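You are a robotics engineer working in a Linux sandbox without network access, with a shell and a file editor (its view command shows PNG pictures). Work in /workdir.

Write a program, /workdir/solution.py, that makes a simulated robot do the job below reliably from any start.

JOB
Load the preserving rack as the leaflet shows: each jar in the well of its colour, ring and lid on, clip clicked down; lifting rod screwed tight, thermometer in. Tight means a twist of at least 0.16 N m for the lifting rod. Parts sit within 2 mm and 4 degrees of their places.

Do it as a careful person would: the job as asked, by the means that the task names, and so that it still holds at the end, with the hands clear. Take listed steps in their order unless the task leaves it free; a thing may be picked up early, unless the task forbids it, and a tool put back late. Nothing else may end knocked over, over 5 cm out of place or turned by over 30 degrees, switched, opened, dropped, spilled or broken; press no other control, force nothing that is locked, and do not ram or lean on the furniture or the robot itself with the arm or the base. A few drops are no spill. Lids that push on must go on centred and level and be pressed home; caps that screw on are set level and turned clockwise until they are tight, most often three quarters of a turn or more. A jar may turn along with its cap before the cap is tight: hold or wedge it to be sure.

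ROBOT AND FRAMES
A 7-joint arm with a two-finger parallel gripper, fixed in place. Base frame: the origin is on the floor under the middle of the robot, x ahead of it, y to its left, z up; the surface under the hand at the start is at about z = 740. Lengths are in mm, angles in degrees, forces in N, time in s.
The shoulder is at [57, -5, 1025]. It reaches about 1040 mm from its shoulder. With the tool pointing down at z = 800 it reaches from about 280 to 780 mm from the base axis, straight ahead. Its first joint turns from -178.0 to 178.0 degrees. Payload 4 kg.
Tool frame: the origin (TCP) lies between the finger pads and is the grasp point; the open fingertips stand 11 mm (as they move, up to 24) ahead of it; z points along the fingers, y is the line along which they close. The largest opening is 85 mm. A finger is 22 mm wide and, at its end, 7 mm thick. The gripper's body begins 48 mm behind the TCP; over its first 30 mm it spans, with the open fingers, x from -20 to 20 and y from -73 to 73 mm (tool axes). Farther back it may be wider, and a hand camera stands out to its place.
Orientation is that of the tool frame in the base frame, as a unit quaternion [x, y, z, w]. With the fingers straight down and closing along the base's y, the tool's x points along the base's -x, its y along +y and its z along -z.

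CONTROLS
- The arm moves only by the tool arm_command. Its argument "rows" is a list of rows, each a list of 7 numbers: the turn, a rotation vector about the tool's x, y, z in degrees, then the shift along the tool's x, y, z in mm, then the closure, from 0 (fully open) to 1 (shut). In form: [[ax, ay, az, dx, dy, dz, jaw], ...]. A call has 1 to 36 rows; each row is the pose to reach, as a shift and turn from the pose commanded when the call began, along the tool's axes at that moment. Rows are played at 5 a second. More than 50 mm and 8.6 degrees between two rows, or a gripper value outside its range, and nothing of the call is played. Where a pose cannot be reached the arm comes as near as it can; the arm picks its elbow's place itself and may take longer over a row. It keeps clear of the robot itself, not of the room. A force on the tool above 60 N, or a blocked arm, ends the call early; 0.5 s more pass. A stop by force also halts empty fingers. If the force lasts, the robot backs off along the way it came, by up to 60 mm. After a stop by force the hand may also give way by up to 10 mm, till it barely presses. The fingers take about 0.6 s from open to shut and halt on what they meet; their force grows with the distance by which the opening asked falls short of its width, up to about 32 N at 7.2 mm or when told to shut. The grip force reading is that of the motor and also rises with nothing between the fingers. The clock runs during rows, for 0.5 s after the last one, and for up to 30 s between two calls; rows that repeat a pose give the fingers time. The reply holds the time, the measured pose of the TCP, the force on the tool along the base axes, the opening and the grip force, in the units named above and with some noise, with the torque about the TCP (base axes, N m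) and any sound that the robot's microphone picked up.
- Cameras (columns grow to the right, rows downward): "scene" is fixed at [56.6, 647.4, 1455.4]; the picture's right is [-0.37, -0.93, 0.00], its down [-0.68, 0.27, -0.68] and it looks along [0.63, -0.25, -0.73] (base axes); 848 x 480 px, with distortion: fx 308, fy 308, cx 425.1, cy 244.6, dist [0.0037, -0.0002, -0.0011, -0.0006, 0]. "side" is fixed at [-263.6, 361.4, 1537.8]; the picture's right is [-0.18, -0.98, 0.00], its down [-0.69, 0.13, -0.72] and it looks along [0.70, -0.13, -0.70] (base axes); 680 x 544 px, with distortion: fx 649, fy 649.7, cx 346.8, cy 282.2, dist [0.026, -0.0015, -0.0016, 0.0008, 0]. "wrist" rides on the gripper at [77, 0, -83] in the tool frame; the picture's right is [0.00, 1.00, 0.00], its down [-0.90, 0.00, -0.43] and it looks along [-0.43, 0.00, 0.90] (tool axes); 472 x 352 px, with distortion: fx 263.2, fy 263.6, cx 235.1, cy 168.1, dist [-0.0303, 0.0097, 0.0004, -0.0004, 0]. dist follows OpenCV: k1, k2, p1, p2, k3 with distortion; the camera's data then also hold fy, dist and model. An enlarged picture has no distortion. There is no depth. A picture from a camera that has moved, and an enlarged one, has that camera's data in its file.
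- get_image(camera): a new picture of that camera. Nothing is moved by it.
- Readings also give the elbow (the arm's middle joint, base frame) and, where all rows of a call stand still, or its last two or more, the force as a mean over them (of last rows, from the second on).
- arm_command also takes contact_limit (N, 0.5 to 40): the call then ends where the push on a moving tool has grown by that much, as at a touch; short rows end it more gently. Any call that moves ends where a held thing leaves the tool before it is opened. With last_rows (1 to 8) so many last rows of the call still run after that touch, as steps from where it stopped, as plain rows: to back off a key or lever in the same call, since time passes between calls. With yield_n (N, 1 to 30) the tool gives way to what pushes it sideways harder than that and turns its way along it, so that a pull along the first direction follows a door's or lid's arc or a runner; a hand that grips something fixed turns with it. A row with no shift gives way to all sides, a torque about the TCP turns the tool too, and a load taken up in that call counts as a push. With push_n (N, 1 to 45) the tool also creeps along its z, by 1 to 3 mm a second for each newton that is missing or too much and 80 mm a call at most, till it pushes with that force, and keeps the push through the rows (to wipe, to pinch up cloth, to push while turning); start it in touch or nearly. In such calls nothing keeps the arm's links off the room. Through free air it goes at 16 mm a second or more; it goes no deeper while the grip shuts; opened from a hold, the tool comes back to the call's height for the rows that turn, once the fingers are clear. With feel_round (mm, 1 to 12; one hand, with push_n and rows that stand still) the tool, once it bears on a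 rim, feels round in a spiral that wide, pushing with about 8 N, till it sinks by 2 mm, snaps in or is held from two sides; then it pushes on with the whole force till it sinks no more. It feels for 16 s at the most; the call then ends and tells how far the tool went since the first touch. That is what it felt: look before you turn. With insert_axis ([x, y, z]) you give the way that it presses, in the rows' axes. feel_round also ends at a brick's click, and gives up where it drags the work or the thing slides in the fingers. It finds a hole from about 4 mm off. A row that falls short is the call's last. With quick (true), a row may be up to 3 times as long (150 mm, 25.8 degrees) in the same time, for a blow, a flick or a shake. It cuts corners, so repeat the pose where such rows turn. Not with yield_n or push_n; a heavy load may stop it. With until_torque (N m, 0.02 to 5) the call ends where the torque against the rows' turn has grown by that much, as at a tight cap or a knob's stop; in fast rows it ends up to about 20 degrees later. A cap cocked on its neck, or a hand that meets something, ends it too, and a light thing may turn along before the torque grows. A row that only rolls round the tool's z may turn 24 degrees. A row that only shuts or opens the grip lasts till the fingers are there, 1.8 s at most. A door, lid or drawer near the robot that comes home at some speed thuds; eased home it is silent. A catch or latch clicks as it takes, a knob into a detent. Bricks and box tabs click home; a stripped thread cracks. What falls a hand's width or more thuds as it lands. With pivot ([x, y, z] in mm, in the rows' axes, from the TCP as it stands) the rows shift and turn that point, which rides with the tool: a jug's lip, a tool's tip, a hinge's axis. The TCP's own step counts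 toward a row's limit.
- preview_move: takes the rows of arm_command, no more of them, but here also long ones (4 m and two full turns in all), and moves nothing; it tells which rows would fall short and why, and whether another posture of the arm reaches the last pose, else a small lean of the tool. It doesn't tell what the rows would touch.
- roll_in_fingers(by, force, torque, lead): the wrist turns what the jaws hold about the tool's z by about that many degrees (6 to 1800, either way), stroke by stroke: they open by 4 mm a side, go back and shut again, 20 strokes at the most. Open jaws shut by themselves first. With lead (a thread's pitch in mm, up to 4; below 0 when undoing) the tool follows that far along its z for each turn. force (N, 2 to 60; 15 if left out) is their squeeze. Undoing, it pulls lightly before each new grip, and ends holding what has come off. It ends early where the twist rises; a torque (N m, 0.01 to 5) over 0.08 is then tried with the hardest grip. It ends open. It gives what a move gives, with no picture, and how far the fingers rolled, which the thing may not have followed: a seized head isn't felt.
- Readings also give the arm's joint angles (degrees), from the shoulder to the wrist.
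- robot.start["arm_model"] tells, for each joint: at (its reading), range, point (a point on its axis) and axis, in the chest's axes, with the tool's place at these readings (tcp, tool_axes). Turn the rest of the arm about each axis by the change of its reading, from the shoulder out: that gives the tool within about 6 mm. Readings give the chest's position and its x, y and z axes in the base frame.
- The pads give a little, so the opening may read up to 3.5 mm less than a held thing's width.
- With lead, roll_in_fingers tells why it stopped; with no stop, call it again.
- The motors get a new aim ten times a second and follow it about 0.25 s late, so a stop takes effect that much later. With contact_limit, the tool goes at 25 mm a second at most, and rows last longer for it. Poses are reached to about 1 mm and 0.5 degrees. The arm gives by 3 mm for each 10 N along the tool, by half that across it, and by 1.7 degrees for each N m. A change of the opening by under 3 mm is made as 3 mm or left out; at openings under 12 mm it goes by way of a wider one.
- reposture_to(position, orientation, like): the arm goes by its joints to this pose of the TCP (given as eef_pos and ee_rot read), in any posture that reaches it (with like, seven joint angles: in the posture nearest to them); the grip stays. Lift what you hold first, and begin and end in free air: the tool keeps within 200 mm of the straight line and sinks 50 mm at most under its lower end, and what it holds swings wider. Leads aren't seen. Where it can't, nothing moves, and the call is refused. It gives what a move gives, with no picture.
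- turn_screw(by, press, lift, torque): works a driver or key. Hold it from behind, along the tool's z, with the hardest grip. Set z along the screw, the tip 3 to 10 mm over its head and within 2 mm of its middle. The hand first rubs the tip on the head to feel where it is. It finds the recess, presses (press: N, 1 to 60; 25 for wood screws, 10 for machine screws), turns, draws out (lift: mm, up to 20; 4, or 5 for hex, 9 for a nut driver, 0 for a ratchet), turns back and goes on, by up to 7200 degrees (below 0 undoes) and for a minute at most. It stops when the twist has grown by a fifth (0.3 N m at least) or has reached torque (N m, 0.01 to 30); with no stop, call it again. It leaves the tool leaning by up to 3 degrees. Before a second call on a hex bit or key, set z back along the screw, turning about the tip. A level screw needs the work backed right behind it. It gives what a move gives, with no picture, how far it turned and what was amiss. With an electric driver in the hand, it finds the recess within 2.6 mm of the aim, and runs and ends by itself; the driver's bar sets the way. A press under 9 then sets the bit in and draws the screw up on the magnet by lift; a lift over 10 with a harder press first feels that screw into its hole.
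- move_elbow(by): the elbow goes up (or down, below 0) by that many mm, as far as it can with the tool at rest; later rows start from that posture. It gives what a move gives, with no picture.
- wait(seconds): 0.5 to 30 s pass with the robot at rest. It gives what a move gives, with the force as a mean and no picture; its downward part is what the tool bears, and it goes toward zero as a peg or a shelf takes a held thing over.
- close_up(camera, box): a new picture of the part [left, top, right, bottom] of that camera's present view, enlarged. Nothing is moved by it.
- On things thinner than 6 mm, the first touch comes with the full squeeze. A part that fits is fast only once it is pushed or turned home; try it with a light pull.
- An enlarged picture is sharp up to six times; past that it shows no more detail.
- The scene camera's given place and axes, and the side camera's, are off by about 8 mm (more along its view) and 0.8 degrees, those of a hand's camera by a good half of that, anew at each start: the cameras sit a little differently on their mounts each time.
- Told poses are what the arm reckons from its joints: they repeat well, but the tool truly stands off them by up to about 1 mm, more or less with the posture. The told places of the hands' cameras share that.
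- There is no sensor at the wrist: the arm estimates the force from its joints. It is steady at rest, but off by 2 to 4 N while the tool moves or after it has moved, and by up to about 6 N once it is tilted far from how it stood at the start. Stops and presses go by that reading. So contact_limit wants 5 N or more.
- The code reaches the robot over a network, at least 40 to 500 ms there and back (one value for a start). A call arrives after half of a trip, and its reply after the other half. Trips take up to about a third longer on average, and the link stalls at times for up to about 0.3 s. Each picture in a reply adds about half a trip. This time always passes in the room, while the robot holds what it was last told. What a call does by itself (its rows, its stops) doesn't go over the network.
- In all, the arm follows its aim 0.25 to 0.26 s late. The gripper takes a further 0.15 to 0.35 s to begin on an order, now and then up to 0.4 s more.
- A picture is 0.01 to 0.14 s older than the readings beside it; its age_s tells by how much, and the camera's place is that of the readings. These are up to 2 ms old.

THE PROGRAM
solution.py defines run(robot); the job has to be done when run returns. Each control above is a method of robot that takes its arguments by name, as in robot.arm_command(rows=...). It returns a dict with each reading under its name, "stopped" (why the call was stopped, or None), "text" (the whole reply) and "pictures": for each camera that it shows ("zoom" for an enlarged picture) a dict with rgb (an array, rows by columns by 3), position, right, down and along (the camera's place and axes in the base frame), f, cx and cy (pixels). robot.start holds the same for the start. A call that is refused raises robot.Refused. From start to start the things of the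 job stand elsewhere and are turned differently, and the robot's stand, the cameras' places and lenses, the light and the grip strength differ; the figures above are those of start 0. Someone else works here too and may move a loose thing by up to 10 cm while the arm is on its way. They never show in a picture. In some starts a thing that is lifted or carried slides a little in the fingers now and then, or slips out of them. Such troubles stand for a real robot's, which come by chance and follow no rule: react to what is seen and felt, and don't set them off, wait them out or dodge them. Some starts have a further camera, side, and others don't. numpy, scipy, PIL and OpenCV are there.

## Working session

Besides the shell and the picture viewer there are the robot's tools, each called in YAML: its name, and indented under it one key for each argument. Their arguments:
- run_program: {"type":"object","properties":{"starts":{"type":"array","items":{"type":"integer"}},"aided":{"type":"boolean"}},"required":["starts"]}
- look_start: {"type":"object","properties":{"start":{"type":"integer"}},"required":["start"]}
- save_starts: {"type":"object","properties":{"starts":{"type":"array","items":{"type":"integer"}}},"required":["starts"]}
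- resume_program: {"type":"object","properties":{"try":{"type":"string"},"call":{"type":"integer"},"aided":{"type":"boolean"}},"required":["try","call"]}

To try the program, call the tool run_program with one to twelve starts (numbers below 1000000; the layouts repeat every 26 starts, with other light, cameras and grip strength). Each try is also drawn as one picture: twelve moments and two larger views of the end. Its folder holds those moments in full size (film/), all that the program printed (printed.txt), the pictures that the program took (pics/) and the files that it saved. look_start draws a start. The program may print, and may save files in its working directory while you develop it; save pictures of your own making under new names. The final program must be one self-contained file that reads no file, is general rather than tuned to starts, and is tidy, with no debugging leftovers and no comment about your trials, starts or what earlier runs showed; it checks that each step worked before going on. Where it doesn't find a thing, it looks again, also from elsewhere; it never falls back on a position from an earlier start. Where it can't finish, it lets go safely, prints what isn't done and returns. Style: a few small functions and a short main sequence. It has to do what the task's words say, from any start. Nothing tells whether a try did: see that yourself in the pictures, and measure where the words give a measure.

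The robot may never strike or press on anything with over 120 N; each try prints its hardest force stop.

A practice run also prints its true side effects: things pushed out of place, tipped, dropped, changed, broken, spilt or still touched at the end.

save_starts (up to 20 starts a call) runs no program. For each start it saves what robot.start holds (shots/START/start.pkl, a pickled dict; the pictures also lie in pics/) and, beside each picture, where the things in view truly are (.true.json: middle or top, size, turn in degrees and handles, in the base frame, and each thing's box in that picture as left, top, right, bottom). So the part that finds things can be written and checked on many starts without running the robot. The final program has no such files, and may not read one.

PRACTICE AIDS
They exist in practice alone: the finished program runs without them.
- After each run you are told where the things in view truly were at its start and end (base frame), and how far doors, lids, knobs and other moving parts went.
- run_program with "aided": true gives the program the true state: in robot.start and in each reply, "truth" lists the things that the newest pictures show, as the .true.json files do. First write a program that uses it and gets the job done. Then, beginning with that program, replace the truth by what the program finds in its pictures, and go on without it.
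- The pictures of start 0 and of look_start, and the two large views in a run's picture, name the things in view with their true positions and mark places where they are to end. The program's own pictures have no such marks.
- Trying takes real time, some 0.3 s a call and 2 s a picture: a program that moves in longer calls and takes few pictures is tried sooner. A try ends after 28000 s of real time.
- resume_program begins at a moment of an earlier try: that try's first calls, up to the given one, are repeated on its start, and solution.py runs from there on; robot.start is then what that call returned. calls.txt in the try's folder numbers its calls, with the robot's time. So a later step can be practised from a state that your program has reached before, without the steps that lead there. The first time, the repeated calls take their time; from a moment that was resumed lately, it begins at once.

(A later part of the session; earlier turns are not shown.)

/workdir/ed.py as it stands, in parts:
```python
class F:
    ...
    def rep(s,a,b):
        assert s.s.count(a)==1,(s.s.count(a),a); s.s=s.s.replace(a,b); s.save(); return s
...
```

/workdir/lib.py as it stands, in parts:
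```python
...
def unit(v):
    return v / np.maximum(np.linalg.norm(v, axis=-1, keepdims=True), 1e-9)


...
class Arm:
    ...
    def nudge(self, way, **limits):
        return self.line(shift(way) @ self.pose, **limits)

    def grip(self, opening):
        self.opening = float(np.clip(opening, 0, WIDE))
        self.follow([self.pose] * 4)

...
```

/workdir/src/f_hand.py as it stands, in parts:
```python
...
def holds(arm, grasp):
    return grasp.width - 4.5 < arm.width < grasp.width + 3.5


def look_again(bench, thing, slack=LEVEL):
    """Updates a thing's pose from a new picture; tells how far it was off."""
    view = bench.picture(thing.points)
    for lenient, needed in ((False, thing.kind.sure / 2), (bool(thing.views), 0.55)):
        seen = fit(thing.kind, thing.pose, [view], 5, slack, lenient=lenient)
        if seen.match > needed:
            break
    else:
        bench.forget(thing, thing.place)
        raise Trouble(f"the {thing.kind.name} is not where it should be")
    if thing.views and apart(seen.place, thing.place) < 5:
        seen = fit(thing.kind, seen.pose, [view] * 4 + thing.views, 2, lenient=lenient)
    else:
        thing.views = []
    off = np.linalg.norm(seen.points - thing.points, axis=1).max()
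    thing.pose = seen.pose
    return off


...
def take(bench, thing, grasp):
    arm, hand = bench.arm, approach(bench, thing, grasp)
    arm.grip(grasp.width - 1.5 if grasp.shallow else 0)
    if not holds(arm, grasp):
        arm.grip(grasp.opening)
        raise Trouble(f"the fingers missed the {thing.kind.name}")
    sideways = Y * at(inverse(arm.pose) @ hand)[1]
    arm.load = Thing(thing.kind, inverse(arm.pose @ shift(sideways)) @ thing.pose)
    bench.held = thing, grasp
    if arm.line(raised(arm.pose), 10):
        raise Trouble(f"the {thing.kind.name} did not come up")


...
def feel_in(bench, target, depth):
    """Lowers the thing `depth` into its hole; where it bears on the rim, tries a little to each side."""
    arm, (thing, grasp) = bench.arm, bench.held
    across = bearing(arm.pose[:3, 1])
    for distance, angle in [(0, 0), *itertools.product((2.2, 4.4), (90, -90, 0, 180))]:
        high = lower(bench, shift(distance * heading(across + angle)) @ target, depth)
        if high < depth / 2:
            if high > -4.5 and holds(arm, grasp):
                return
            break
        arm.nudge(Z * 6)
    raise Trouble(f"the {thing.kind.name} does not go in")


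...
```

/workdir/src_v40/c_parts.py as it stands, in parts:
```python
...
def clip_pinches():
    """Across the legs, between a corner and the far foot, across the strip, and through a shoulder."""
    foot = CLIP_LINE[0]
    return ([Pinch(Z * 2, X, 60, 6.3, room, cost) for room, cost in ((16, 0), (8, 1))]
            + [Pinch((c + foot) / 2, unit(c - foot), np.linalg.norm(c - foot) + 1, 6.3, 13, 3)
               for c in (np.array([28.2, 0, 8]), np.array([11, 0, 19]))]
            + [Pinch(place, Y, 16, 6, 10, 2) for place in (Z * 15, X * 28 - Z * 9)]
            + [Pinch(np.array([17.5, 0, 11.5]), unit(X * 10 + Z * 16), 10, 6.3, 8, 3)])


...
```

```bash
cd /workdir; cp -r src src_v41; cat ed.py; python - <<'P'
from ed import F
F('f_hand.py').rep('''    arm.grip(grasp.width - 1.5 if grasp.shallow else 0)
    if not holds(arm, grasp):
''','''    if grasp.width > 30:                # if they shut on nothing, the fingertips would press the table
        arm.grip(grasp.width - 7)
    if arm.width > grasp.width - 4.5:
        arm.grip(grasp.width - 1.5 if grasp.shallow else 0)
    if not holds(arm, grasp):
''')
F('f_hand.py').rep('''(bool(thing.views), 0.55))''','''(bool(thing.views), 0.8 * thing.kind.sure))''')
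F('f_hand.py').rep('''            if high > -4.5 and holds(arm, grasp):
                return
            break
        arm.nudge(Z * 6)
    raise''','''            if -4.5 < high < 8 and holds(arm, grasp):
                return
            break
        arm.nudge(Z * 6)
    arm.nudge(Z * depth, step=10)
    raise''')
F('c_parts.py').rep('unit(X * 10 + Z * 16), 10, 6.3, 8, 3)','unit(X * 10 + Z * 16), 10, 6.3, 8, 6)')
P
diff -r src src_v41; python t25.py; python dev.py; ./smoke.sh; cat t4.py; time python t4.py 041_start73 041_start76 | tail -20
```

```text
class F:
    def __init__(s,n): s.n='/workdir/src/'+n.split('/')[-1]; s.s=open(s.n).read()
    def rep(s,a,b):
        assert s.s.count(a)==1,(s.s.count(a),a); s.s=s.s.replace(a,b); s.save(); return s
    def cut(s,a,b,new):
        i=s.s.index(a); j=s.s.index(b,i+1) if b else len(s.s); s.s=s.s[:i]+new+s.s[j:]; s.save(); return s
    def save(s): open(s.n,'w').write(s.s)
diff -r src/c_parts.py src_v41/c_parts.py
199c199
<             + [Pinch(np.array([17.5, 0, 11.5]), unit(X * 10 + Z * 16), 10, 6.3, 8, 6)])
---
>             + [Pinch(np.array([17.5, 0, 11.5]), unit(X * 10 + Z * 16), 10, 6.3, 8, 3)])
diff -r src/f_hand.py src_v41/f_hand.py
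215c215
<     for lenient, needed in ((False, thing.kind.sure / 2), (bool(thing.views), 0.8 * thing.kind.sure)):
---
>     for lenient, needed in ((False, thing.kind.sure / 2), (bool(thing.views), 0.55)):
254,257c254
<     if grasp.width > 30:                # if they shut on nothing, the fingertips would press the table
<         arm.grip(grasp.width - 7)
<     if arm.width > grasp.width - 4.5:
<         arm.grip(grasp.width - 1.5 if grasp.shallow else 0)
---
>     arm.grip(grasp.width - 1.5 if grasp.shallow else 0)
309c306
<             if -4.5 < high < 8 and holds(arm, grasp):
---
>             if high > -4.5 and holds(arm, grasp):
313d309
<     arm.nudge(Z * depth, step=10)
unused run
[(16, 'wrist_angles'), (17, 'guesses'), (17, 'look_again'), (17, 'screw_tight'), (18, 'add_things'), (19, 'approach'), (19, 'find_rack'), (20, 'slide_ring'), (23, 'edge_offsets'), (23, 'locate'), (23, 'plan'), (24, 'survey')]
[4] CRASH KeyError('smoke ok')
"dry run of the planning with a mock robot"
import sys,pickle,time,os,glob,mock,numpy as np, solution as S
S.INJECT.clear(); _l=S.lower
def LOWER(*a): _l(*a); return 0
_r=S.rake_in
def RAKE(b,t): b.raked=t.kind; return _r(b,t)
S.rake_in=RAKE
def dry(s,n=12,verbose=True,first=0):
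    m=mock.Mock(n,S); b=S.restore(m,s); b.arm.straighten(b.obstacles())
    S.look_again=lambda *a:0; S.Arm.is_holding=True; S.lower=LOWER; S.fit=lambda k,p,*a:S.Thing(k,p); S.regauge=lambda *a:True; S.check_rack=lambda b:0; S.survey=lambda b:(print("RAKE"),[setattr(t,"pose",S.shift(-80*S.heading(S.radial(t.place)[1]))@t.pose) for t in [max(b.things[2:],key=lambda t:S.radial(t.place)[0]*(t.kind is b.raked))]]); S.holds=lambda *a:True; b.picture=lambda *a:None; S.confirm=lambda b,t,*a:t
    S.press_down=lambda arm,*a:setattr(arm,'snaps',arm.snaps+1)
    m.roll_in_fingers=lambda **k:{'text':'rose to the torque'}
    S.out=lambda *a:print(*a) if verbose and a[0] in('approach','STEP','  lower') else 0
    for i,(step,*a) in list(enumerate(S.steps()))[first:]:
        b.tried=[]; S.out('STEP',i,step.__name__,*a)
        try: step(b,*a).seated=(step,*a)
        except S.Trouble as e: print(n,'FAILS at',i,step.__name__,e); return
    print(n,'ok',m.n)
if __name__=='__main__':
    v='-v' in sys.argv
    for r in [a for a in sys.argv[1:] if a[0]!='-']:
        r,_,k=r.partition(':'); k=int(k or 0)
        d=glob.glob(f'/workdir/runs/{r}*')[0]; dry(pickle.load(open(d+'/states.pkl','rb'))[k],int(d.split('start')[1])%26,v,k)
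21 ok 387
24 ok 378
real	1m7.627s
user	1m2.963s
sys	0m0.478s
```

run_program:
  starts: [82,83,84,85,86,88,89,90,91,92,93,94]

```text
start 82: the program ran to its end; ended at 2188 s after 1726 calls; force stops 0; side effects: none; picture: runs/042_start82/film.png
truly, at the start (base frame, mm): preserving rack middle [530.0, 247.0, 766.0], turned -45.0 degrees; green baby food jar middle [337.0, 200.0, 772.0], turned 13.0 degrees; rubber sealing ring middle [389.0, 486.0, 756.0], turned 44.0 degrees; glass jar lid middle [670.0, 60.0, 746.0], turned -119.0 degrees; orange baby food jar middle [294.0, 351.0, 772.0], turned 77.0 degrees; rubber sealing ring middle [455.0, 417.0, 756.0], turned 44.0 degrees; glass jar lid middle [577.0, -110.0, 746.0], turned -109.0 degrees; yellow baby food jar middle [187.0, 517.0, 772.0], turned 160.0 degrees; rubber sealing ring middle [451.0, 545.0, 756.0], turned 44.0 degrees; glass jar lid middle [570.0, 41.0, 746.0], turned 119.0 degrees; purple baby food jar middle [300.0, 537.0, 772.0], turned -131.0 degrees; rubber sealing ring middle [517.0, 477.0, 756.0], turned 44.0 degrees; glass jar lid middle [691.0, -47.0, 746.0], turned 152.0 degrees; preserving thermometer middle [636.0, 127.0, 752.0], turned 133.0 degrees; spring clip middle [742.0, 96.0, 748.0], turned -34.0 degrees; spring clip middle [739.0, 234.0, 748.0], turned 161.0 degrees
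truly, at the end (base frame, mm): preserving rack middle [530.0, 247.0, 766.0], turned -45.0 degrees; green baby food jar middle [463.0, 248.0, 779.0], turned 14.0 degrees; rubber sealing ring middle [601.0, 252.0, 804.0], turned 135.0 degrees; glass jar lid middle [530.0, 315.0, 811.0], turned -89.0 degrees; orange baby food jar middle [530.0, 182.0, 779.0], turned 32.0 degrees; rubber sealing ring middle [459.0, 243.0, 804.0], turned -45.0 degrees; glass jar lid middle [464.0, 248.0, 811.0], turned -64.0 degrees; yellow baby food jar middle [597.0, 248.0, 779.0], turned 174.0 degrees; rubber sealing ring middle [534.0, 318.0, 804.0], turned 136.0 degrees; glass jar lid middle [529.0, 182.0, 811.0], turned 149.0 degrees; purple baby food jar middle [531.0, 315.0, 779.0], turned -161.0 degrees; rubber sealing ring middle [525.0, 178.0, 804.0], turned -44.0 degrees; glass jar lid middle [597.0, 249.0, 811.0], turned -178.0 degrees; preserving thermometer middle [636.0, 127.0, 752.0], turned 133.0 degrees; spring clip middle [530.0, 182.0, 810.0], turned -44.0 degrees; spring clip middle [531.0, 315.0, 810.0], turned 135.0 degrees
[743] Trouble: no clip can be taken
[854] Trouble: no clip can be taken
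[961] Trouble: no clip can be taken
[1068] Trouble: no clip can be taken
[1179] Trouble: no clip can be taken
[1286] Trouble: no clip can be taken
[1393] Trouble: no clip can be taken
[1504] Trouble: no clip can be taken
[1615] Trouble: no clip can be taken
[1726] Trouble: no clip can be taken
[1726] TROUBLE gave up

start 83: the program ran to its end; ended at 1443 s after 889 calls; force stops 0; side effects: none; picture: runs/042_start83/film.png
truly, at the start (base frame, mm): preserving rack middle [495.0, 283.0, 766.0], turned -45.0 degrees; green baby food jar middle [212.0, 411.0, 772.0], turned -54.0 degrees; rubber sealing ring middle [311.0, 509.0, 756.0], turned 53.0 degrees; glass jar lid middle [529.0, -2.0, 746.0], turned -165.0 degrees; orange baby food jar middle [287.0, 356.0, 772.0], turned -48.0 degrees; rubber sealing ring middle [387.0, 453.0, 756.0], turned 53.0 degrees; glass jar lid middle [648.0, -111.0, 746.0], turned -66.0 degrees; yellow baby food jar middle [336.0, 224.0, 772.0], turned 39.0 degrees; rubber sealing ring middle [362.0, 578.0, 756.0], turned 53.0 degrees; glass jar lid middle [570.0, 92.0, 746.0], turned 136.0 degrees; purple baby food jar middle [171.0, 489.0, 772.0], turned 44.0 degrees; rubber sealing ring middle [439.0, 522.0, 756.0], turned 53.0 degrees; glass jar lid middle [781.0, 49.0, 746.0], turned -47.0 degrees; preserving thermometer middle [922.0, 98.0, 752.0], turned 2.0 degrees; spring clip middle [461.0, 79.0, 748.0], turned -88.0 degrees; spring clip middle [842.0, 283.0, 748.0], turned -53.0 degrees
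truly, at the end (base frame, mm): preserving rack middle [495.0, 283.0, 766.0], turned -45.0 degrees; green baby food jar middle [428.0, 282.0, 779.0], turned -84.0 degrees; rubber sealing ring middle [498.0, 354.0, 804.0], turned 135.0 degrees; glass jar lid middle [494.0, 217.0, 811.0], turned -120.0 degrees; orange baby food jar middle [494.0, 217.0, 779.0], turned -93.0 degrees; rubber sealing ring middle [490.0, 213.0, 804.0], turned -44.0 degrees; glass jar lid middle [494.0, 350.0, 811.0], turned -21.0 degrees; yellow baby food jar middle [562.0, 284.0, 779.0], turned 84.0 degrees; rubber sealing ring middle [566.0, 287.0, 804.0], turned 135.0 degrees; glass jar lid middle [427.0, 282.0, 811.0], turned 166.0 degrees; purple baby food jar middle [494.0, 350.0, 779.0], turned 13.0 degrees; rubber sealing ring middle [424.0, 279.0, 804.0], turned -45.0 degrees; glass jar lid middle [562.0, 284.0, 811.0], turned -17.0 degrees; preserving thermometer middle [557.0, 344.0, 803.0], turned -168.0 degrees; spring clip middle [428.0, 282.0, 810.0], turned 135.0 degrees; spring clip middle [494.0, 217.0, 810.0], turned -45.0 degrees
[648] Trouble: the clip did not come up

start 84: the program ran to its end; ended at 2364 s after 1469 calls; force stops 0; side effects: none; picture: runs/042_start84/film.png
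truly, at the start (base frame, mm): preserving rack middle [601.0, 318.0, 766.0], turned -45.0 degrees; green baby food jar middle [306.0, 393.0, 772.0], turned 56.0 degrees; rubber sealing ring middle [416.0, 540.0, 756.0], turned 39.0 degrees; glass jar lid middle [669.0, -20.0, 746.0], turned 46.0 degrees; orange baby food jar middle [420.0, 400.0, 772.0], turned 37.0 degrees; rubber sealing ring middle [475.0, 466.0, 756.0], turned 39.0 degrees; glass jar lid middle [774.0, 33.0, 746.0], turned -39.0 degrees; yellow baby food jar middle [238.0, 513.0, 772.0], turned -117.0 degrees; rubber sealing ring middle [483.0, 594.0, 756.0], turned 39.0 degrees; glass jar lid middle [758.0, 146.0, 746.0], turned -63.0 degrees; purple baby food jar middle [405.0, 273.0, 772.0], turned -78.0 degrees; rubber sealing ring middle [542.0, 520.0, 756.0], turned 39.0 degrees; glass jar lid middle [484.0, 199.0, 746.0], turned 169.0 degrees; preserving thermometer middle [912.0, 85.0, 752.0], turned 33.0 degrees; spring clip middle [827.0, 80.0, 748.0], turned -40.0 degrees; spring clip middle [637.0, 157.0, 748.0], turned 30.0 degrees
truly, at the end (base frame, mm): preserving rack middle [601.0, 318.0, 766.0], turned -45.0 degrees; green baby food jar middle [535.0, 319.0, 779.0], turned 43.0 degrees; rubber sealing ring middle [605.0, 390.0, 804.0], turned 136.0 degrees; glass jar lid middle [535.0, 319.0, 811.0], turned 76.0 degrees; orange baby food jar middle [601.0, 253.0, 779.0], turned 6.0 degrees; rubber sealing ring middle [598.0, 249.0, 804.0], turned -45.0 degrees; glass jar lid middle [668.0, 319.0, 811.0], turned -8.0 degrees; yellow baby food jar middle [668.0, 319.0, 779.0], turned -117.0 degrees; rubber sealing ring middle [672.0, 322.0, 804.0], turned 135.0 degrees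; glass jar lid middle [601.0, 386.0, 811.0], turned -48.0 degrees; purple baby food jar middle [601.0, 385.0, 779.0], turned -93.0 degrees; rubber sealing ring middle [531.0, 315.0, 804.0], turned -44.0 degrees; glass jar lid middle [601.0, 253.0, 811.0], turned 169.0 degrees; preserving thermometer middle [662.0, 381.0, 803.0], turned -35.0 degrees; spring clip middle [535.0, 319.0, 810.0], turned 135.0 degrees; spring clip middle [601.0, 253.0, 810.0], turned -45.0 degrees
[154] Trouble: the green jar is not where it should be
[893] Trouble: the hand met something at the clip
[988] Trouble: no room for the hand at the clip
[995] Trouble: the hand met something at the clip
[1114] Trouble: the clip is not where it should be
[1221] Trouble: the clip did not arrive

start 85: the program ran to its end; ended at 1205 s after 781 calls; force stops 0; side effects: none; picture: runs/042_start85/film.png
truly, at the start (base frame, mm): preserving rack middle [514.0, 8.0, 766.0], turned -178.0 degrees; green baby food jar middle [418.0, 274.0, 772.0], turned 71.0 degrees; rubber sealing ring middle [559.0, 302.0, 756.0], turned 1.0 degrees; glass jar lid middle [333.0, -165.0, 746.0], turned -144.0 degrees; orange baby food jar middle [345.0, 54.0, 772.0], turned -13.0 degrees; rubber sealing ring middle [561.0, 207.0, 756.0], turned 1.0 degrees; glass jar lid middle [353.0, -47.0, 746.0], turned 167.0 degrees; yellow baby food jar middle [368.0, 393.0, 772.0], turned 49.0 degrees; rubber sealing ring middle [644.0, 304.0, 756.0], turned 1.0 degrees; glass jar lid middle [489.0, -390.0, 746.0], turned 6.0 degrees; purple baby food jar middle [358.0, 181.0, 772.0], turned 168.0 degrees; rubber sealing ring middle [647.0, 209.0, 756.0], turned 1.0 degrees; glass jar lid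 middle [362.0, -287.0, 746.0], turned 71.0 degrees; preserving thermometer middle [634.0, -406.0, 752.0], turned -83.0 degrees; spring clip middle [550.0, -139.0, 748.0], turned -178.0 degrees; spring clip middle [558.0, -272.0, 748.0], turned 118.0 degrees
truly, at the end (base frame, mm): preserving rack middle [514.0, 8.0, 766.0], turned -178.0 degrees; green baby food jar middle [559.0, 57.0, 779.0], turned 58.0 degrees; rubber sealing ring middle [562.0, -43.0, 804.0], turned 2.0 degrees; glass jar lid middle [559.0, 57.0, 811.0], turned -98.0 degrees; orange baby food jar middle [464.0, 53.0, 779.0], turned -11.0 degrees; rubber sealing ring middle [559.0, 63.0, 804.0], turned -178.0 degrees; glass jar lid middle [464.0, 54.0, 811.0], turned -176.0 degrees; yellow baby food jar middle [468.0, -40.0, 779.0], turned -25.0 degrees; rubber sealing ring middle [468.0, -45.0, 804.0], turned 2.0 degrees; glass jar lid middle [467.0, -39.0, 811.0], turned 53.0 degrees; purple baby food jar middle [562.0, -37.0, 779.0], turned 140.0 degrees; rubber sealing ring middle [464.0, 59.0, 804.0], turned -177.0 degrees; glass jar lid middle [561.0, -37.0, 811.0], turned 118.0 degrees; preserving thermometer middle [517.0, -78.0, 803.0], turned -163.0 degrees; spring clip middle [562.0, -37.0, 810.0], turned -178.0 degrees; spring clip middle [468.0, -40.0, 810.0], turned -178.0 degrees

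start 86: the program ran to its end; ended at 1293 s after 837 calls; force stops 0; side effects: none; picture: runs/042_start86/film.png
truly, at the start (base frame, mm): preserving rack middle [525.0, 320.0, 766.0], turned -46.0 degrees; green baby food jar middle [206.0, 499.0, 772.0], turned 53.0 degrees; rubber sealing ring middle [348.0, 542.0, 756.0], turned 47.0 degrees; glass jar lid middle [674.0, 236.0, 746.0], turned 59.0 degrees; orange baby food jar middle [268.0, 440.0, 772.0], turned -75.0 degrees; rubber sealing ring middle [417.0, 478.0, 756.0], turned 47.0 degrees; glass jar lid middle [536.0, 110.0, 746.0], turned -122.0 degrees; yellow baby food jar middle [355.0, 385.0, 772.0], turned 174.0 degrees; rubber sealing ring middle [406.0, 605.0, 756.0], turned 47.0 degrees; glass jar lid middle [782.0, 70.0, 746.0], turned -119.0 degrees; purple baby food jar middle [325.0, 282.0, 772.0], turned 24.0 degrees; rubber sealing ring middle [476.0, 541.0, 756.0], turned 47.0 degrees; glass jar lid middle [421.0, 198.0, 746.0], turned -74.0 degrees; preserving thermometer middle [893.0, 114.0, 752.0], turned 74.0 degrees; spring clip middle [717.0, 340.0, 748.0], turned -16.0 degrees; spring clip middle [653.0, 62.0, 748.0], turned 170.0 degrees
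truly, at the end (base frame, mm): preserving rack middle [525.0, 320.0, 766.0], turned -46.0 degrees; green baby food jar middle [458.0, 320.0, 779.0], turned 7.0 degrees; rubber sealing ring middle [531.0, 390.0, 804.0], turned 134.0 degrees; glass jar lid middle [526.0, 386.0, 811.0], turned 87.0 degrees; orange baby food jar middle [524.0, 252.0, 779.0], turned -121.0 degrees; rubber sealing ring middle [519.0, 248.0, 804.0], turned -45.0 degrees; glass jar lid middle [458.0, 320.0, 811.0], turned -79.0 degrees; yellow baby food jar middle [592.0, 317.0, 779.0], turned -158.0 degrees; rubber sealing ring middle [596.0, 321.0, 804.0], turned 134.0 degrees; glass jar lid middle [591.0, 317.0, 811.0], turned -91.0 degrees; purple baby food jar middle [527.0, 386.0, 779.0], turned 22.0 degrees; rubber sealing ring middle [454.0, 317.0, 804.0], turned -46.0 degrees; glass jar lid middle [524.0, 252.0, 811.0], turned -76.0 degrees; preserving thermometer middle [590.0, 380.0, 803.0], turned 55.0 degrees; spring clip middle [458.0, 320.0, 810.0], turned -47.0 degrees; spring clip middle [524.0, 252.0, 810.0], turned 134.0 degrees

start 88: the program ran to its end; ended at 1958 s after 1151 calls; force stops 0; side effects: none; picture: runs/042_start88/film.png
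truly, at the start (base frame, mm): preserving rack middle [500.0, 0.0, 766.0], turned -90.0 degrees; green baby food jar middle [722.0, 304.0, 772.0], turned 89.0 degrees; rubber sealing ring middle [507.0, 352.0, 756.0], turned -9.0 degrees; glass jar lid middle [359.0, -179.0, 746.0], turned 94.0 degrees; orange baby food jar middle [399.0, 242.0, 772.0], turned -82.0 degrees; rubber sealing ring middle [492.0, 258.0, 756.0], turned -9.0 degrees; glass jar lid middle [438.0, -385.0, 746.0], turned -172.0 degrees; yellow baby food jar middle [359.0, 342.0, 772.0], turned -144.0 degrees; rubber sealing ring middle [592.0, 338.0, 756.0], turned -9.0 degrees; glass jar lid middle [488.0, -186.0, 746.0], turned -54.0 degrees; purple baby food jar middle [341.0, 159.0, 772.0], turned 96.0 degrees; rubber sealing ring middle [577.0, 245.0, 756.0], turned -9.0 degrees; glass jar lid middle [658.0, -53.0, 746.0], turned 1.0 degrees; preserving thermometer middle [629.0, -199.0, 752.0], turned -96.0 degrees; spring clip middle [654.0, 115.0, 748.0], turned 45.0 degrees; spring clip middle [579.0, -138.0, 748.0], turned 177.0 degrees
truly, at the end (base frame, mm): preserving rack middle [500.0, 0.0, 766.0], turned -90.0 degrees; green baby food jar middle [452.0, 48.0, 779.0], turned 73.0 degrees; rubber sealing ring middle [551.0, 47.0, 804.0], turned 90.0 degrees; glass jar lid middle [453.0, -46.0, 811.0], turned 140.0 degrees; orange baby food jar middle [453.0, -46.0, 779.0], turned -143.0 degrees; rubber sealing ring middle [447.0, -46.0, 804.0], turned -90.0 degrees; glass jar lid middle [546.0, 48.0, 811.0], turned -112.0 degrees; yellow baby food jar middle [547.0, -48.0, 779.0], turned -159.0 degrees; rubber sealing ring middle [553.0, -48.0, 804.0], turned 90.0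 degrees; glass jar lid middle [453.0, 48.0, 811.0], turned 18.0 degrees; purple baby food jar middle [546.0, 47.0, 779.0], turned 66.0 degrees; rubber sealing ring middle [448.0, 48.0, 804.0], turned -91.0 degrees; glass jar lid middle [548.0, -48.0, 811.0], turned 1.0 degrees; preserving thermometer middle [588.0, -1.0, 803.0], turned -15.0 degrees; spring clip middle [547.0, -48.0, 810.0], turned -90.0 degrees; spring clip middle [546.0, 47.0, 810.0], turned -90.0 degrees
[572] Trouble: the hand met something at the lid

start 89: the program ran to its end; ended at 1601 s after 909 calls; force stops 0; side effects: none; picture: runs/042_start89/film.png
truly, at the start (base frame, mm): preserving rack middle [434.0, 280.0, 766.0], turned -45.0 degrees; green baby food jar middle [236.0, 308.0, 772.0], turned -51.0 degrees; rubber sealing ring middle [281.0, 568.0, 756.0], turned 41.0 degrees; glass jar lid middle [545.0, 40.0, 746.0], turned -101.0 degrees; orange baby food jar middle [200.0, 397.0, 772.0], turned 3.0 degrees; rubber sealing ring middle [343.0, 496.0, 756.0], turned 41.0 degrees; glass jar lid middle [705.0, -111.0, 746.0], turned 114.0 degrees; yellow baby food jar middle [109.0, 527.0, 772.0], turned -11.0 degrees; rubber sealing ring middle [346.0, 624.0, 756.0], turned 41.0 degrees; glass jar lid middle [522.0, 154.0, 746.0], turned -128.0 degrees; purple baby food jar middle [301.0, 359.0, 772.0], turned -45.0 degrees; rubber sealing ring middle [408.0, 552.0, 756.0], turned 41.0 degrees; glass jar lid middle [780.0, -25.0, 746.0], turned -177.0 degrees; preserving thermometer middle [900.0, 299.0, 752.0], turned 60.0 degrees; spring clip middle [639.0, 12.0, 748.0], turned -153.0 degrees; spring clip middle [667.0, 275.0, 748.0], turned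 71.0 degrees
truly, at the end (base frame, mm): preserving rack middle [434.0, 280.0, 766.0], turned -45.0 degrees; green baby food jar middle [367.0, 280.0, 779.0], turned -66.0 degrees; rubber sealing ring middle [440.0, 352.0, 804.0], turned 136.0 degrees; glass jar lid middle [434.0, 213.0, 811.0], turned -27.0 degrees; orange baby food jar middle [435.0, 213.0, 779.0], turned -58.0 degrees; rubber sealing ring middle [431.0, 209.0, 804.0], turned -45.0 degrees; glass jar lid middle [436.0, 347.0, 811.0], turned 174.0 degrees; yellow baby food jar middle [500.0, 280.0, 779.0], turned -27.0 degrees; rubber sealing ring middle [504.0, 284.0, 804.0], turned 136.0 degrees; glass jar lid middle [367.0, 280.0, 811.0], turned -82.0 degrees; purple baby food jar middle [435.0, 347.0, 779.0], turned -57.0 degrees; rubber sealing ring middle [363.0, 276.0, 804.0], turned -45.0 degrees; glass jar lid middle [500.0, 280.0, 811.0], turned -149.0 degrees; preserving thermometer middle [497.0, 341.0, 803.0], turned -3.0 degrees; spring clip middle [435.0, 213.0, 810.0], turned 135.0 degrees; spring clip middle [435.0, 347.0, 810.0], turned -45.0 degrees
[630] Trouble: the clip did not arrive

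start 90: the program ran to its end; ended at 1521 s after 848 calls; force stops 0; side effects: none; picture: runs/042_start90/film.png
truly, at the start (base frame, mm): preserving rack middle [436.0, 192.0, 766.0], turned 46.0 degrees; green baby food jar middle [233.0, 345.0, 772.0], turned -55.0 degrees; rubber sealing ring middle [335.0, 482.0, 756.0], turned 44.0 degrees; glass jar lid middle [557.0, -21.0, 746.0], turned -18.0 degrees; orange baby food jar middle [511.0, 360.0, 772.0], turned 97.0 degrees; rubber sealing ring middle [401.0, 414.0, 756.0], turned 44.0 degrees; glass jar lid middle [625.0, -80.0, 746.0], turned -125.0 degrees; yellow baby food jar middle [190.0, 493.0, 772.0], turned -152.0 degrees; rubber sealing ring middle [396.0, 542.0, 756.0], turned 44.0 degrees; glass jar lid middle [632.0, 224.0, 746.0], turned 147.0 degrees; purple baby food jar middle [598.0, 317.0, 772.0], turned 40.0 degrees; rubber sealing ring middle [463.0, 474.0, 756.0], turned 44.0 degrees; glass jar lid middle [738.0, 27.0, 746.0], turned 137.0 degrees; preserving thermometer middle [907.0, 186.0, 752.0], turned 54.0 degrees; spring clip middle [603.0, 36.0, 748.0], turned -63.0 degrees; spring clip middle [530.0, 73.0, 748.0], turned 24.0 degrees
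truly, at the end (base frame, mm): preserving rack middle [436.0, 192.0, 766.0], turned 46.0 degrees; green baby food jar middle [436.0, 124.0, 779.0], turned -99.0 degrees; rubber sealing ring middle [431.0, 261.0, 804.0], turned -134.0 degrees; glass jar lid middle [502.0, 191.0, 811.0], turned -20.0 degrees; orange baby food jar middle [502.0, 192.0, 779.0], turned 83.0 degrees; rubber sealing ring middle [440.0, 121.0, 804.0], turned 46.0 degrees; glass jar lid middle [436.0, 124.0, 811.0], turned -108.0 degrees; yellow baby food jar middle [435.0, 257.0, 779.0], turned 149.0 degrees; rubber sealing ring middle [365.0, 193.0, 804.0], turned -135.0 degrees; glass jar lid middle [369.0, 190.0, 811.0], turned 147.0 degrees; purple baby food jar middle [369.0, 190.0, 779.0], turned 41.0 degrees; rubber sealing ring middle [506.0, 188.0, 804.0], turned 46.0 degrees; glass jar lid middle [434.0, 257.0, 811.0], turned 168.0 degrees; preserving thermometer middle [374.0, 253.0, 803.0], turned 13.0 degrees; spring clip middle [369.0, 190.0, 810.0], turned -135.0 degrees; spring clip middle [436.0, 124.0, 810.0], turned 46.0 degrees
[687] Trouble: the thermometer did not come up
[798] Trouble: no room for the hand at the thermometer

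start 91: the program ran to its end; ended at 2644 s after 1999 calls; force stops 0; side effects: none; picture: runs/042_start91/film.png
truly, at the start (base frame, mm): preserving rack middle [548.0, 104.0, 766.0], turned 2.0 degrees; green baby food jar middle [378.0, 276.0, 772.0], turned 68.0 degrees; rubber sealing ring middle [543.0, 433.0, 756.0], turned 9.0 degrees; glass jar lid middle [379.0, 36.0, 746.0], turned -135.0 degrees; orange baby food jar middle [318.0, 361.0, 772.0], turned -97.0 degrees; rubber sealing ring middle [557.0, 339.0, 756.0], turned 9.0 degrees; glass jar lid middle [560.0, -71.0, 746.0], turned 134.0 degrees; yellow baby food jar middle [436.0, 499.0, 772.0], turned -168.0 degrees; rubber sealing ring middle [628.0, 446.0, 756.0], turned 9.0 degrees; glass jar lid middle [394.0, -138.0, 746.0], turned -2.0 degrees; purple baby food jar middle [334.0, 122.0, 772.0], turned -176.0 degrees; rubber sealing ring middle [642.0, 352.0, 756.0], turned 9.0 degrees; glass jar lid middle [398.0, -283.0, 746.0], turned -5.0 degrees; preserving thermometer middle [683.0, -71.0, 752.0], turned 96.0 degrees; spring clip middle [480.0, -254.0, 748.0], turned 174.0 degrees; spring clip middle [564.0, -150.0, 748.0], turned 6.0 degrees
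truly, at the end (base frame, mm): preserving rack middle [548.0, 104.0, 766.0], turned 2.0 degrees; green baby food jar middle [503.0, 56.0, 779.0], turned 10.0 degrees; rubber sealing ring middle [564.0, 304.0, 750.0], turned 8.0 degrees; glass jar lid middle [596.0, 59.0, 811.0], turned -133.0 degrees; orange baby food jar middle [596.0, 59.0, 779.0], turned -140.0 degrees; rubber sealing ring middle [504.0, 50.0, 804.0], turned 2.0 degrees; glass jar lid middle [560.0, -71.0, 746.0], turned 134.0 degrees; yellow baby food jar middle [593.0, 154.0, 779.0], turned 88.0 degrees; rubber sealing ring middle [629.0, 446.0, 756.0], turned 9.0 degrees; glass jar lid middle [394.0, -138.0, 746.0], turned -2.0 degrees; purple baby food jar middle [499.0, 150.0, 779.0], turned -174.0 degrees; rubber sealing ring middle [597.0, 53.0, 804.0], turned 1.0 degrees; glass jar lid middle [398.0, -283.0, 746.0], turned -5.0 degrees; preserving thermometer middle [683.0, -71.0, 752.0], turned 96.0 degrees; spring clip middle [596.0, 59.0, 810.0], turned -178.0 degrees; spring clip middle [564.0, -150.0, 748.0], turned 6.0 degrees
[192] Trouble: the green jar did not come up
[533] Trouble: the ring is not in the fingers
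[783] Trouble: the ring did not arrive
[934] Trouble: the ring did not arrive
[1093] Trouble: the ring did not arrive
[1244] Trouble: the ring did not arrive
[1395] Trouble: the ring did not arrive
[1546] Trouble: the ring did not arrive
[1697] Trouble: the ring did not arrive
[1848] Trouble: the ring did not arrive
[1999] Trouble: the ring did not arrive
[1999] TROUBLE gave up

start 92: the program ran to its end; ended at 1614 s after 1134 calls; force stops 0; side effects: none; picture: runs/042_start92/film.png
truly, at the start (base frame, mm): preserving rack middle [495.0, 354.0, 766.0], turned -45.0 degrees; green baby food jar middle [323.0, 291.0, 772.0], turned 6.0 degrees; rubber sealing ring middle [327.0, 577.0, 756.0], turned 47.0 degrees; glass jar lid middle [501.0, 136.0, 746.0], turned -15.0 degrees; orange baby food jar middle [332.0, 408.0, 772.0], turned -120.0 degrees; rubber sealing ring middle [396.0, 512.0, 756.0], turned 47.0 degrees; glass jar lid middle [546.0, 50.0, 746.0], turned -56.0 degrees; yellow baby food jar middle [214.0, 658.0, 772.0], turned -18.0 degrees; rubber sealing ring middle [386.0, 640.0, 756.0], turned 47.0 degrees; glass jar lid middle [405.0, 212.0, 746.0], turned -30.0 degrees; purple baby food jar middle [253.0, 509.0, 772.0], turned -131.0 degrees; rubber sealing ring middle [455.0, 575.0, 756.0], turned 47.0 degrees; glass jar lid middle [687.0, 106.0, 746.0], turned 77.0 degrees; preserving thermometer middle [889.0, 308.0, 755.0], turned -70.0 degrees; spring clip middle [745.0, 45.0, 748.0], turned 46.0 degrees; spring clip middle [741.0, 393.0, 748.0], turned 135.0 degrees
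truly, at the end (base frame, mm): preserving rack middle [495.0, 354.0, 766.0], turned -45.0 degrees; green baby food jar middle [428.0, 354.0, 779.0], turned 6.0 degrees; rubber sealing ring middle [497.0, 424.0, 804.0], turned 136.0 degrees; glass jar lid middle [428.0, 355.0, 811.0], turned 14.0 degrees; orange baby food jar middle [494.0, 288.0, 779.0], turned -166.0 degrees; rubber sealing ring middle [490.0, 284.0, 804.0], turned -46.0 degrees; glass jar lid middle [494.0, 419.0, 811.0], turned -11.0 degrees; yellow baby food jar middle [561.0, 353.0, 779.0], turned -4.0 degrees; rubber sealing ring middle [565.0, 357.0, 804.0], turned 135.0 degrees; glass jar lid middle [493.0, 288.0, 811.0], turned -30.0 degrees; purple baby food jar middle [494.0, 420.0, 779.0], turned -161.0 degrees; rubber sealing ring middle [424.0, 350.0, 804.0], turned -46.0 degrees; glass jar lid middle [561.0, 354.0, 811.0], turned 107.0 degrees; preserving thermometer middle [558.0, 415.0, 803.0], turned 12.0 degrees; spring clip middle [494.0, 420.0, 810.0], turned -45.0 degrees; spring clip middle [561.0, 353.0, 810.0], turned 134.0 degrees
[369] Trouble: no room for the hand at the ring
[686] Trouble: the lifting rod is not upright in the fingers
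[810] Trouble: the lifting rod is not upright in the fingers
[942] Trouble: the lifting rod is not upright in the fingers

start 93: the program ran to its end; ended at 1384 s after 747 calls; force stops 0; side effects: none; picture: runs/042_start93/film.png
truly, at the start (base frame, mm): preserving rack middle [339.0, 291.0, 766.0], turned -40.0 degrees; green baby food jar middle [74.0, 500.0, 772.0], turned -126.0 degrees; rubber sealing ring middle [239.0, 628.0, 756.0], turned 51.0 degrees; glass jar lid middle [474.0, 47.0, 746.0], turned 94.0 degrees; orange baby food jar middle [452.0, 436.0, 772.0], turned -134.0 degrees; rubber sealing ring middle [313.0, 569.0, 756.0], turned 51.0 degrees; glass jar lid middle [620.0, -20.0, 746.0], turned 56.0 degrees; yellow baby food jar middle [97.0, 596.0, 772.0], turned -30.0 degrees; rubber sealing ring middle [293.0, 695.0, 756.0], turned 51.0 degrees; glass jar lid middle [642.0, 194.0, 746.0], turned -127.0 degrees; purple baby food jar middle [435.0, 534.0, 772.0], turned 27.0 degrees; rubber sealing ring middle [367.0, 636.0, 756.0], turned 51.0 degrees; glass jar lid middle [738.0, 122.0, 746.0], turned 73.0 degrees; preserving thermometer middle [506.0, 175.0, 752.0], turned -174.0 degrees; spring clip middle [657.0, 66.0, 748.0], turned -175.0 degrees; spring clip middle [553.0, 324.0, 748.0], turned 30.0 degrees
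truly, at the end (base frame, mm): preserving rack middle [339.0, 291.0, 766.0], turned -40.0 degrees; green baby food jar middle [272.0, 285.0, 779.0], turned -165.0 degrees; rubber sealing ring middle [336.0, 362.0, 804.0], turned 141.0 degrees; glass jar lid middle [345.0, 226.0, 811.0], turned 130.0 degrees; orange baby food jar middle [345.0, 226.0, 779.0], turned -159.0 degrees; rubber sealing ring middle [268.0, 280.0, 804.0], turned -40.0 degrees; glass jar lid middle [272.0, 284.0, 811.0], turned 107.0 degrees; yellow baby food jar middle [405.0, 298.0, 779.0], turned -40.0 degrees; rubber sealing ring middle [409.0, 303.0, 804.0], turned 141.0 degrees; glass jar lid middle [332.0, 357.0, 811.0], turned -91.0 degrees; purple baby food jar middle [332.0, 358.0, 779.0], turned 18.0 degrees; rubber sealing ring middle [341.0, 221.0, 804.0], turned -40.0 degrees; glass jar lid middle [405.0, 299.0, 811.0], turned 108.0 degrees; preserving thermometer middle [394.0, 360.0, 803.0], turned -103.0 degrees; spring clip middle [272.0, 285.0, 810.0], turned 140.0 degrees; spring clip middle [345.0, 226.0, 810.0], turned -40.0 degrees

start 94: the program ran to its end; ended at 1378 s after 902 calls; force stops 0; side effects: none; picture: runs/042_start94/film.png
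truly, at the start (base frame, mm): preserving rack middle [566.0, 283.0, 766.0], turned -45.0 degrees; green baby food jar middle [393.0, 349.0, 772.0], turned 10.0 degrees; rubber sealing ring middle [382.0, 534.0, 756.0], turned 35.0 degrees; glass jar lid middle [551.0, 74.0, 746.0], turned -17.0 degrees; orange baby food jar middle [354.0, 254.0, 772.0], turned 57.0 degrees; rubber sealing ring middle [437.0, 456.0, 756.0], turned 35.0 degrees; glass jar lid middle [652.0, 134.0, 746.0], turned -135.0 degrees; yellow baby food jar middle [251.0, 400.0, 772.0], turned 102.0 degrees; rubber sealing ring middle [453.0, 583.0, 756.0], turned 35.0 degrees; glass jar lid middle [857.0, 22.0, 746.0], turned 43.0 degrees; purple baby food jar middle [415.0, 195.0, 772.0], turned -154.0 degrees; rubber sealing ring middle [507.0, 505.0, 756.0], turned 35.0 degrees; glass jar lid middle [758.0, 45.0, 746.0], turned 177.0 degrees; preserving thermometer middle [903.0, 234.0, 756.0], turned -109.0 degrees; spring clip middle [794.0, 125.0, 748.0], turned -28.0 degrees; spring clip middle [678.0, -24.0, 748.0], turned 16.0 degrees
truly, at the end (base frame, mm): preserving rack middle [566.0, 283.0, 766.0], turned -45.0 degrees; green baby food jar middle [499.0, 284.0, 779.0], turned -5.0 degrees; rubber sealing ring middle [569.0, 354.0, 804.0], turned 136.0 degrees; glass jar lid middle [565.0, 217.0, 811.0], turned -1.0 degrees; orange baby food jar middle [565.0, 217.0, 779.0], turned 27.0 degrees; rubber sealing ring middle [561.0, 213.0, 804.0], turned -45.0 degrees; glass jar lid middle [498.0, 284.0, 811.0], turned -119.0 degrees; yellow baby food jar middle [632.0, 284.0, 779.0], turned 119.0 degrees; rubber sealing ring middle [636.0, 288.0, 804.0], turned 136.0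 degrees; glass jar lid middle [632.0, 284.0, 811.0], turned 74.0 degrees; purple baby food jar middle [566.0, 350.0, 779.0], turned -139.0 degrees; rubber sealing ring middle [495.0, 279.0, 804.0], turned -44.0 degrees; glass jar lid middle [566.0, 351.0, 811.0], turned -151.0 degrees; preserving thermometer middle [629.0, 345.0, 803.0], turned 78.0 degrees; spring clip middle [565.0, 217.0, 810.0], turned -45.0 degrees; spring clip middle [499.0, 284.0, 810.0], turned 135.0 degrees
[622] Trouble: the fingers missed the clip
[867] Trouble: no room for the hand at the thermometer
```

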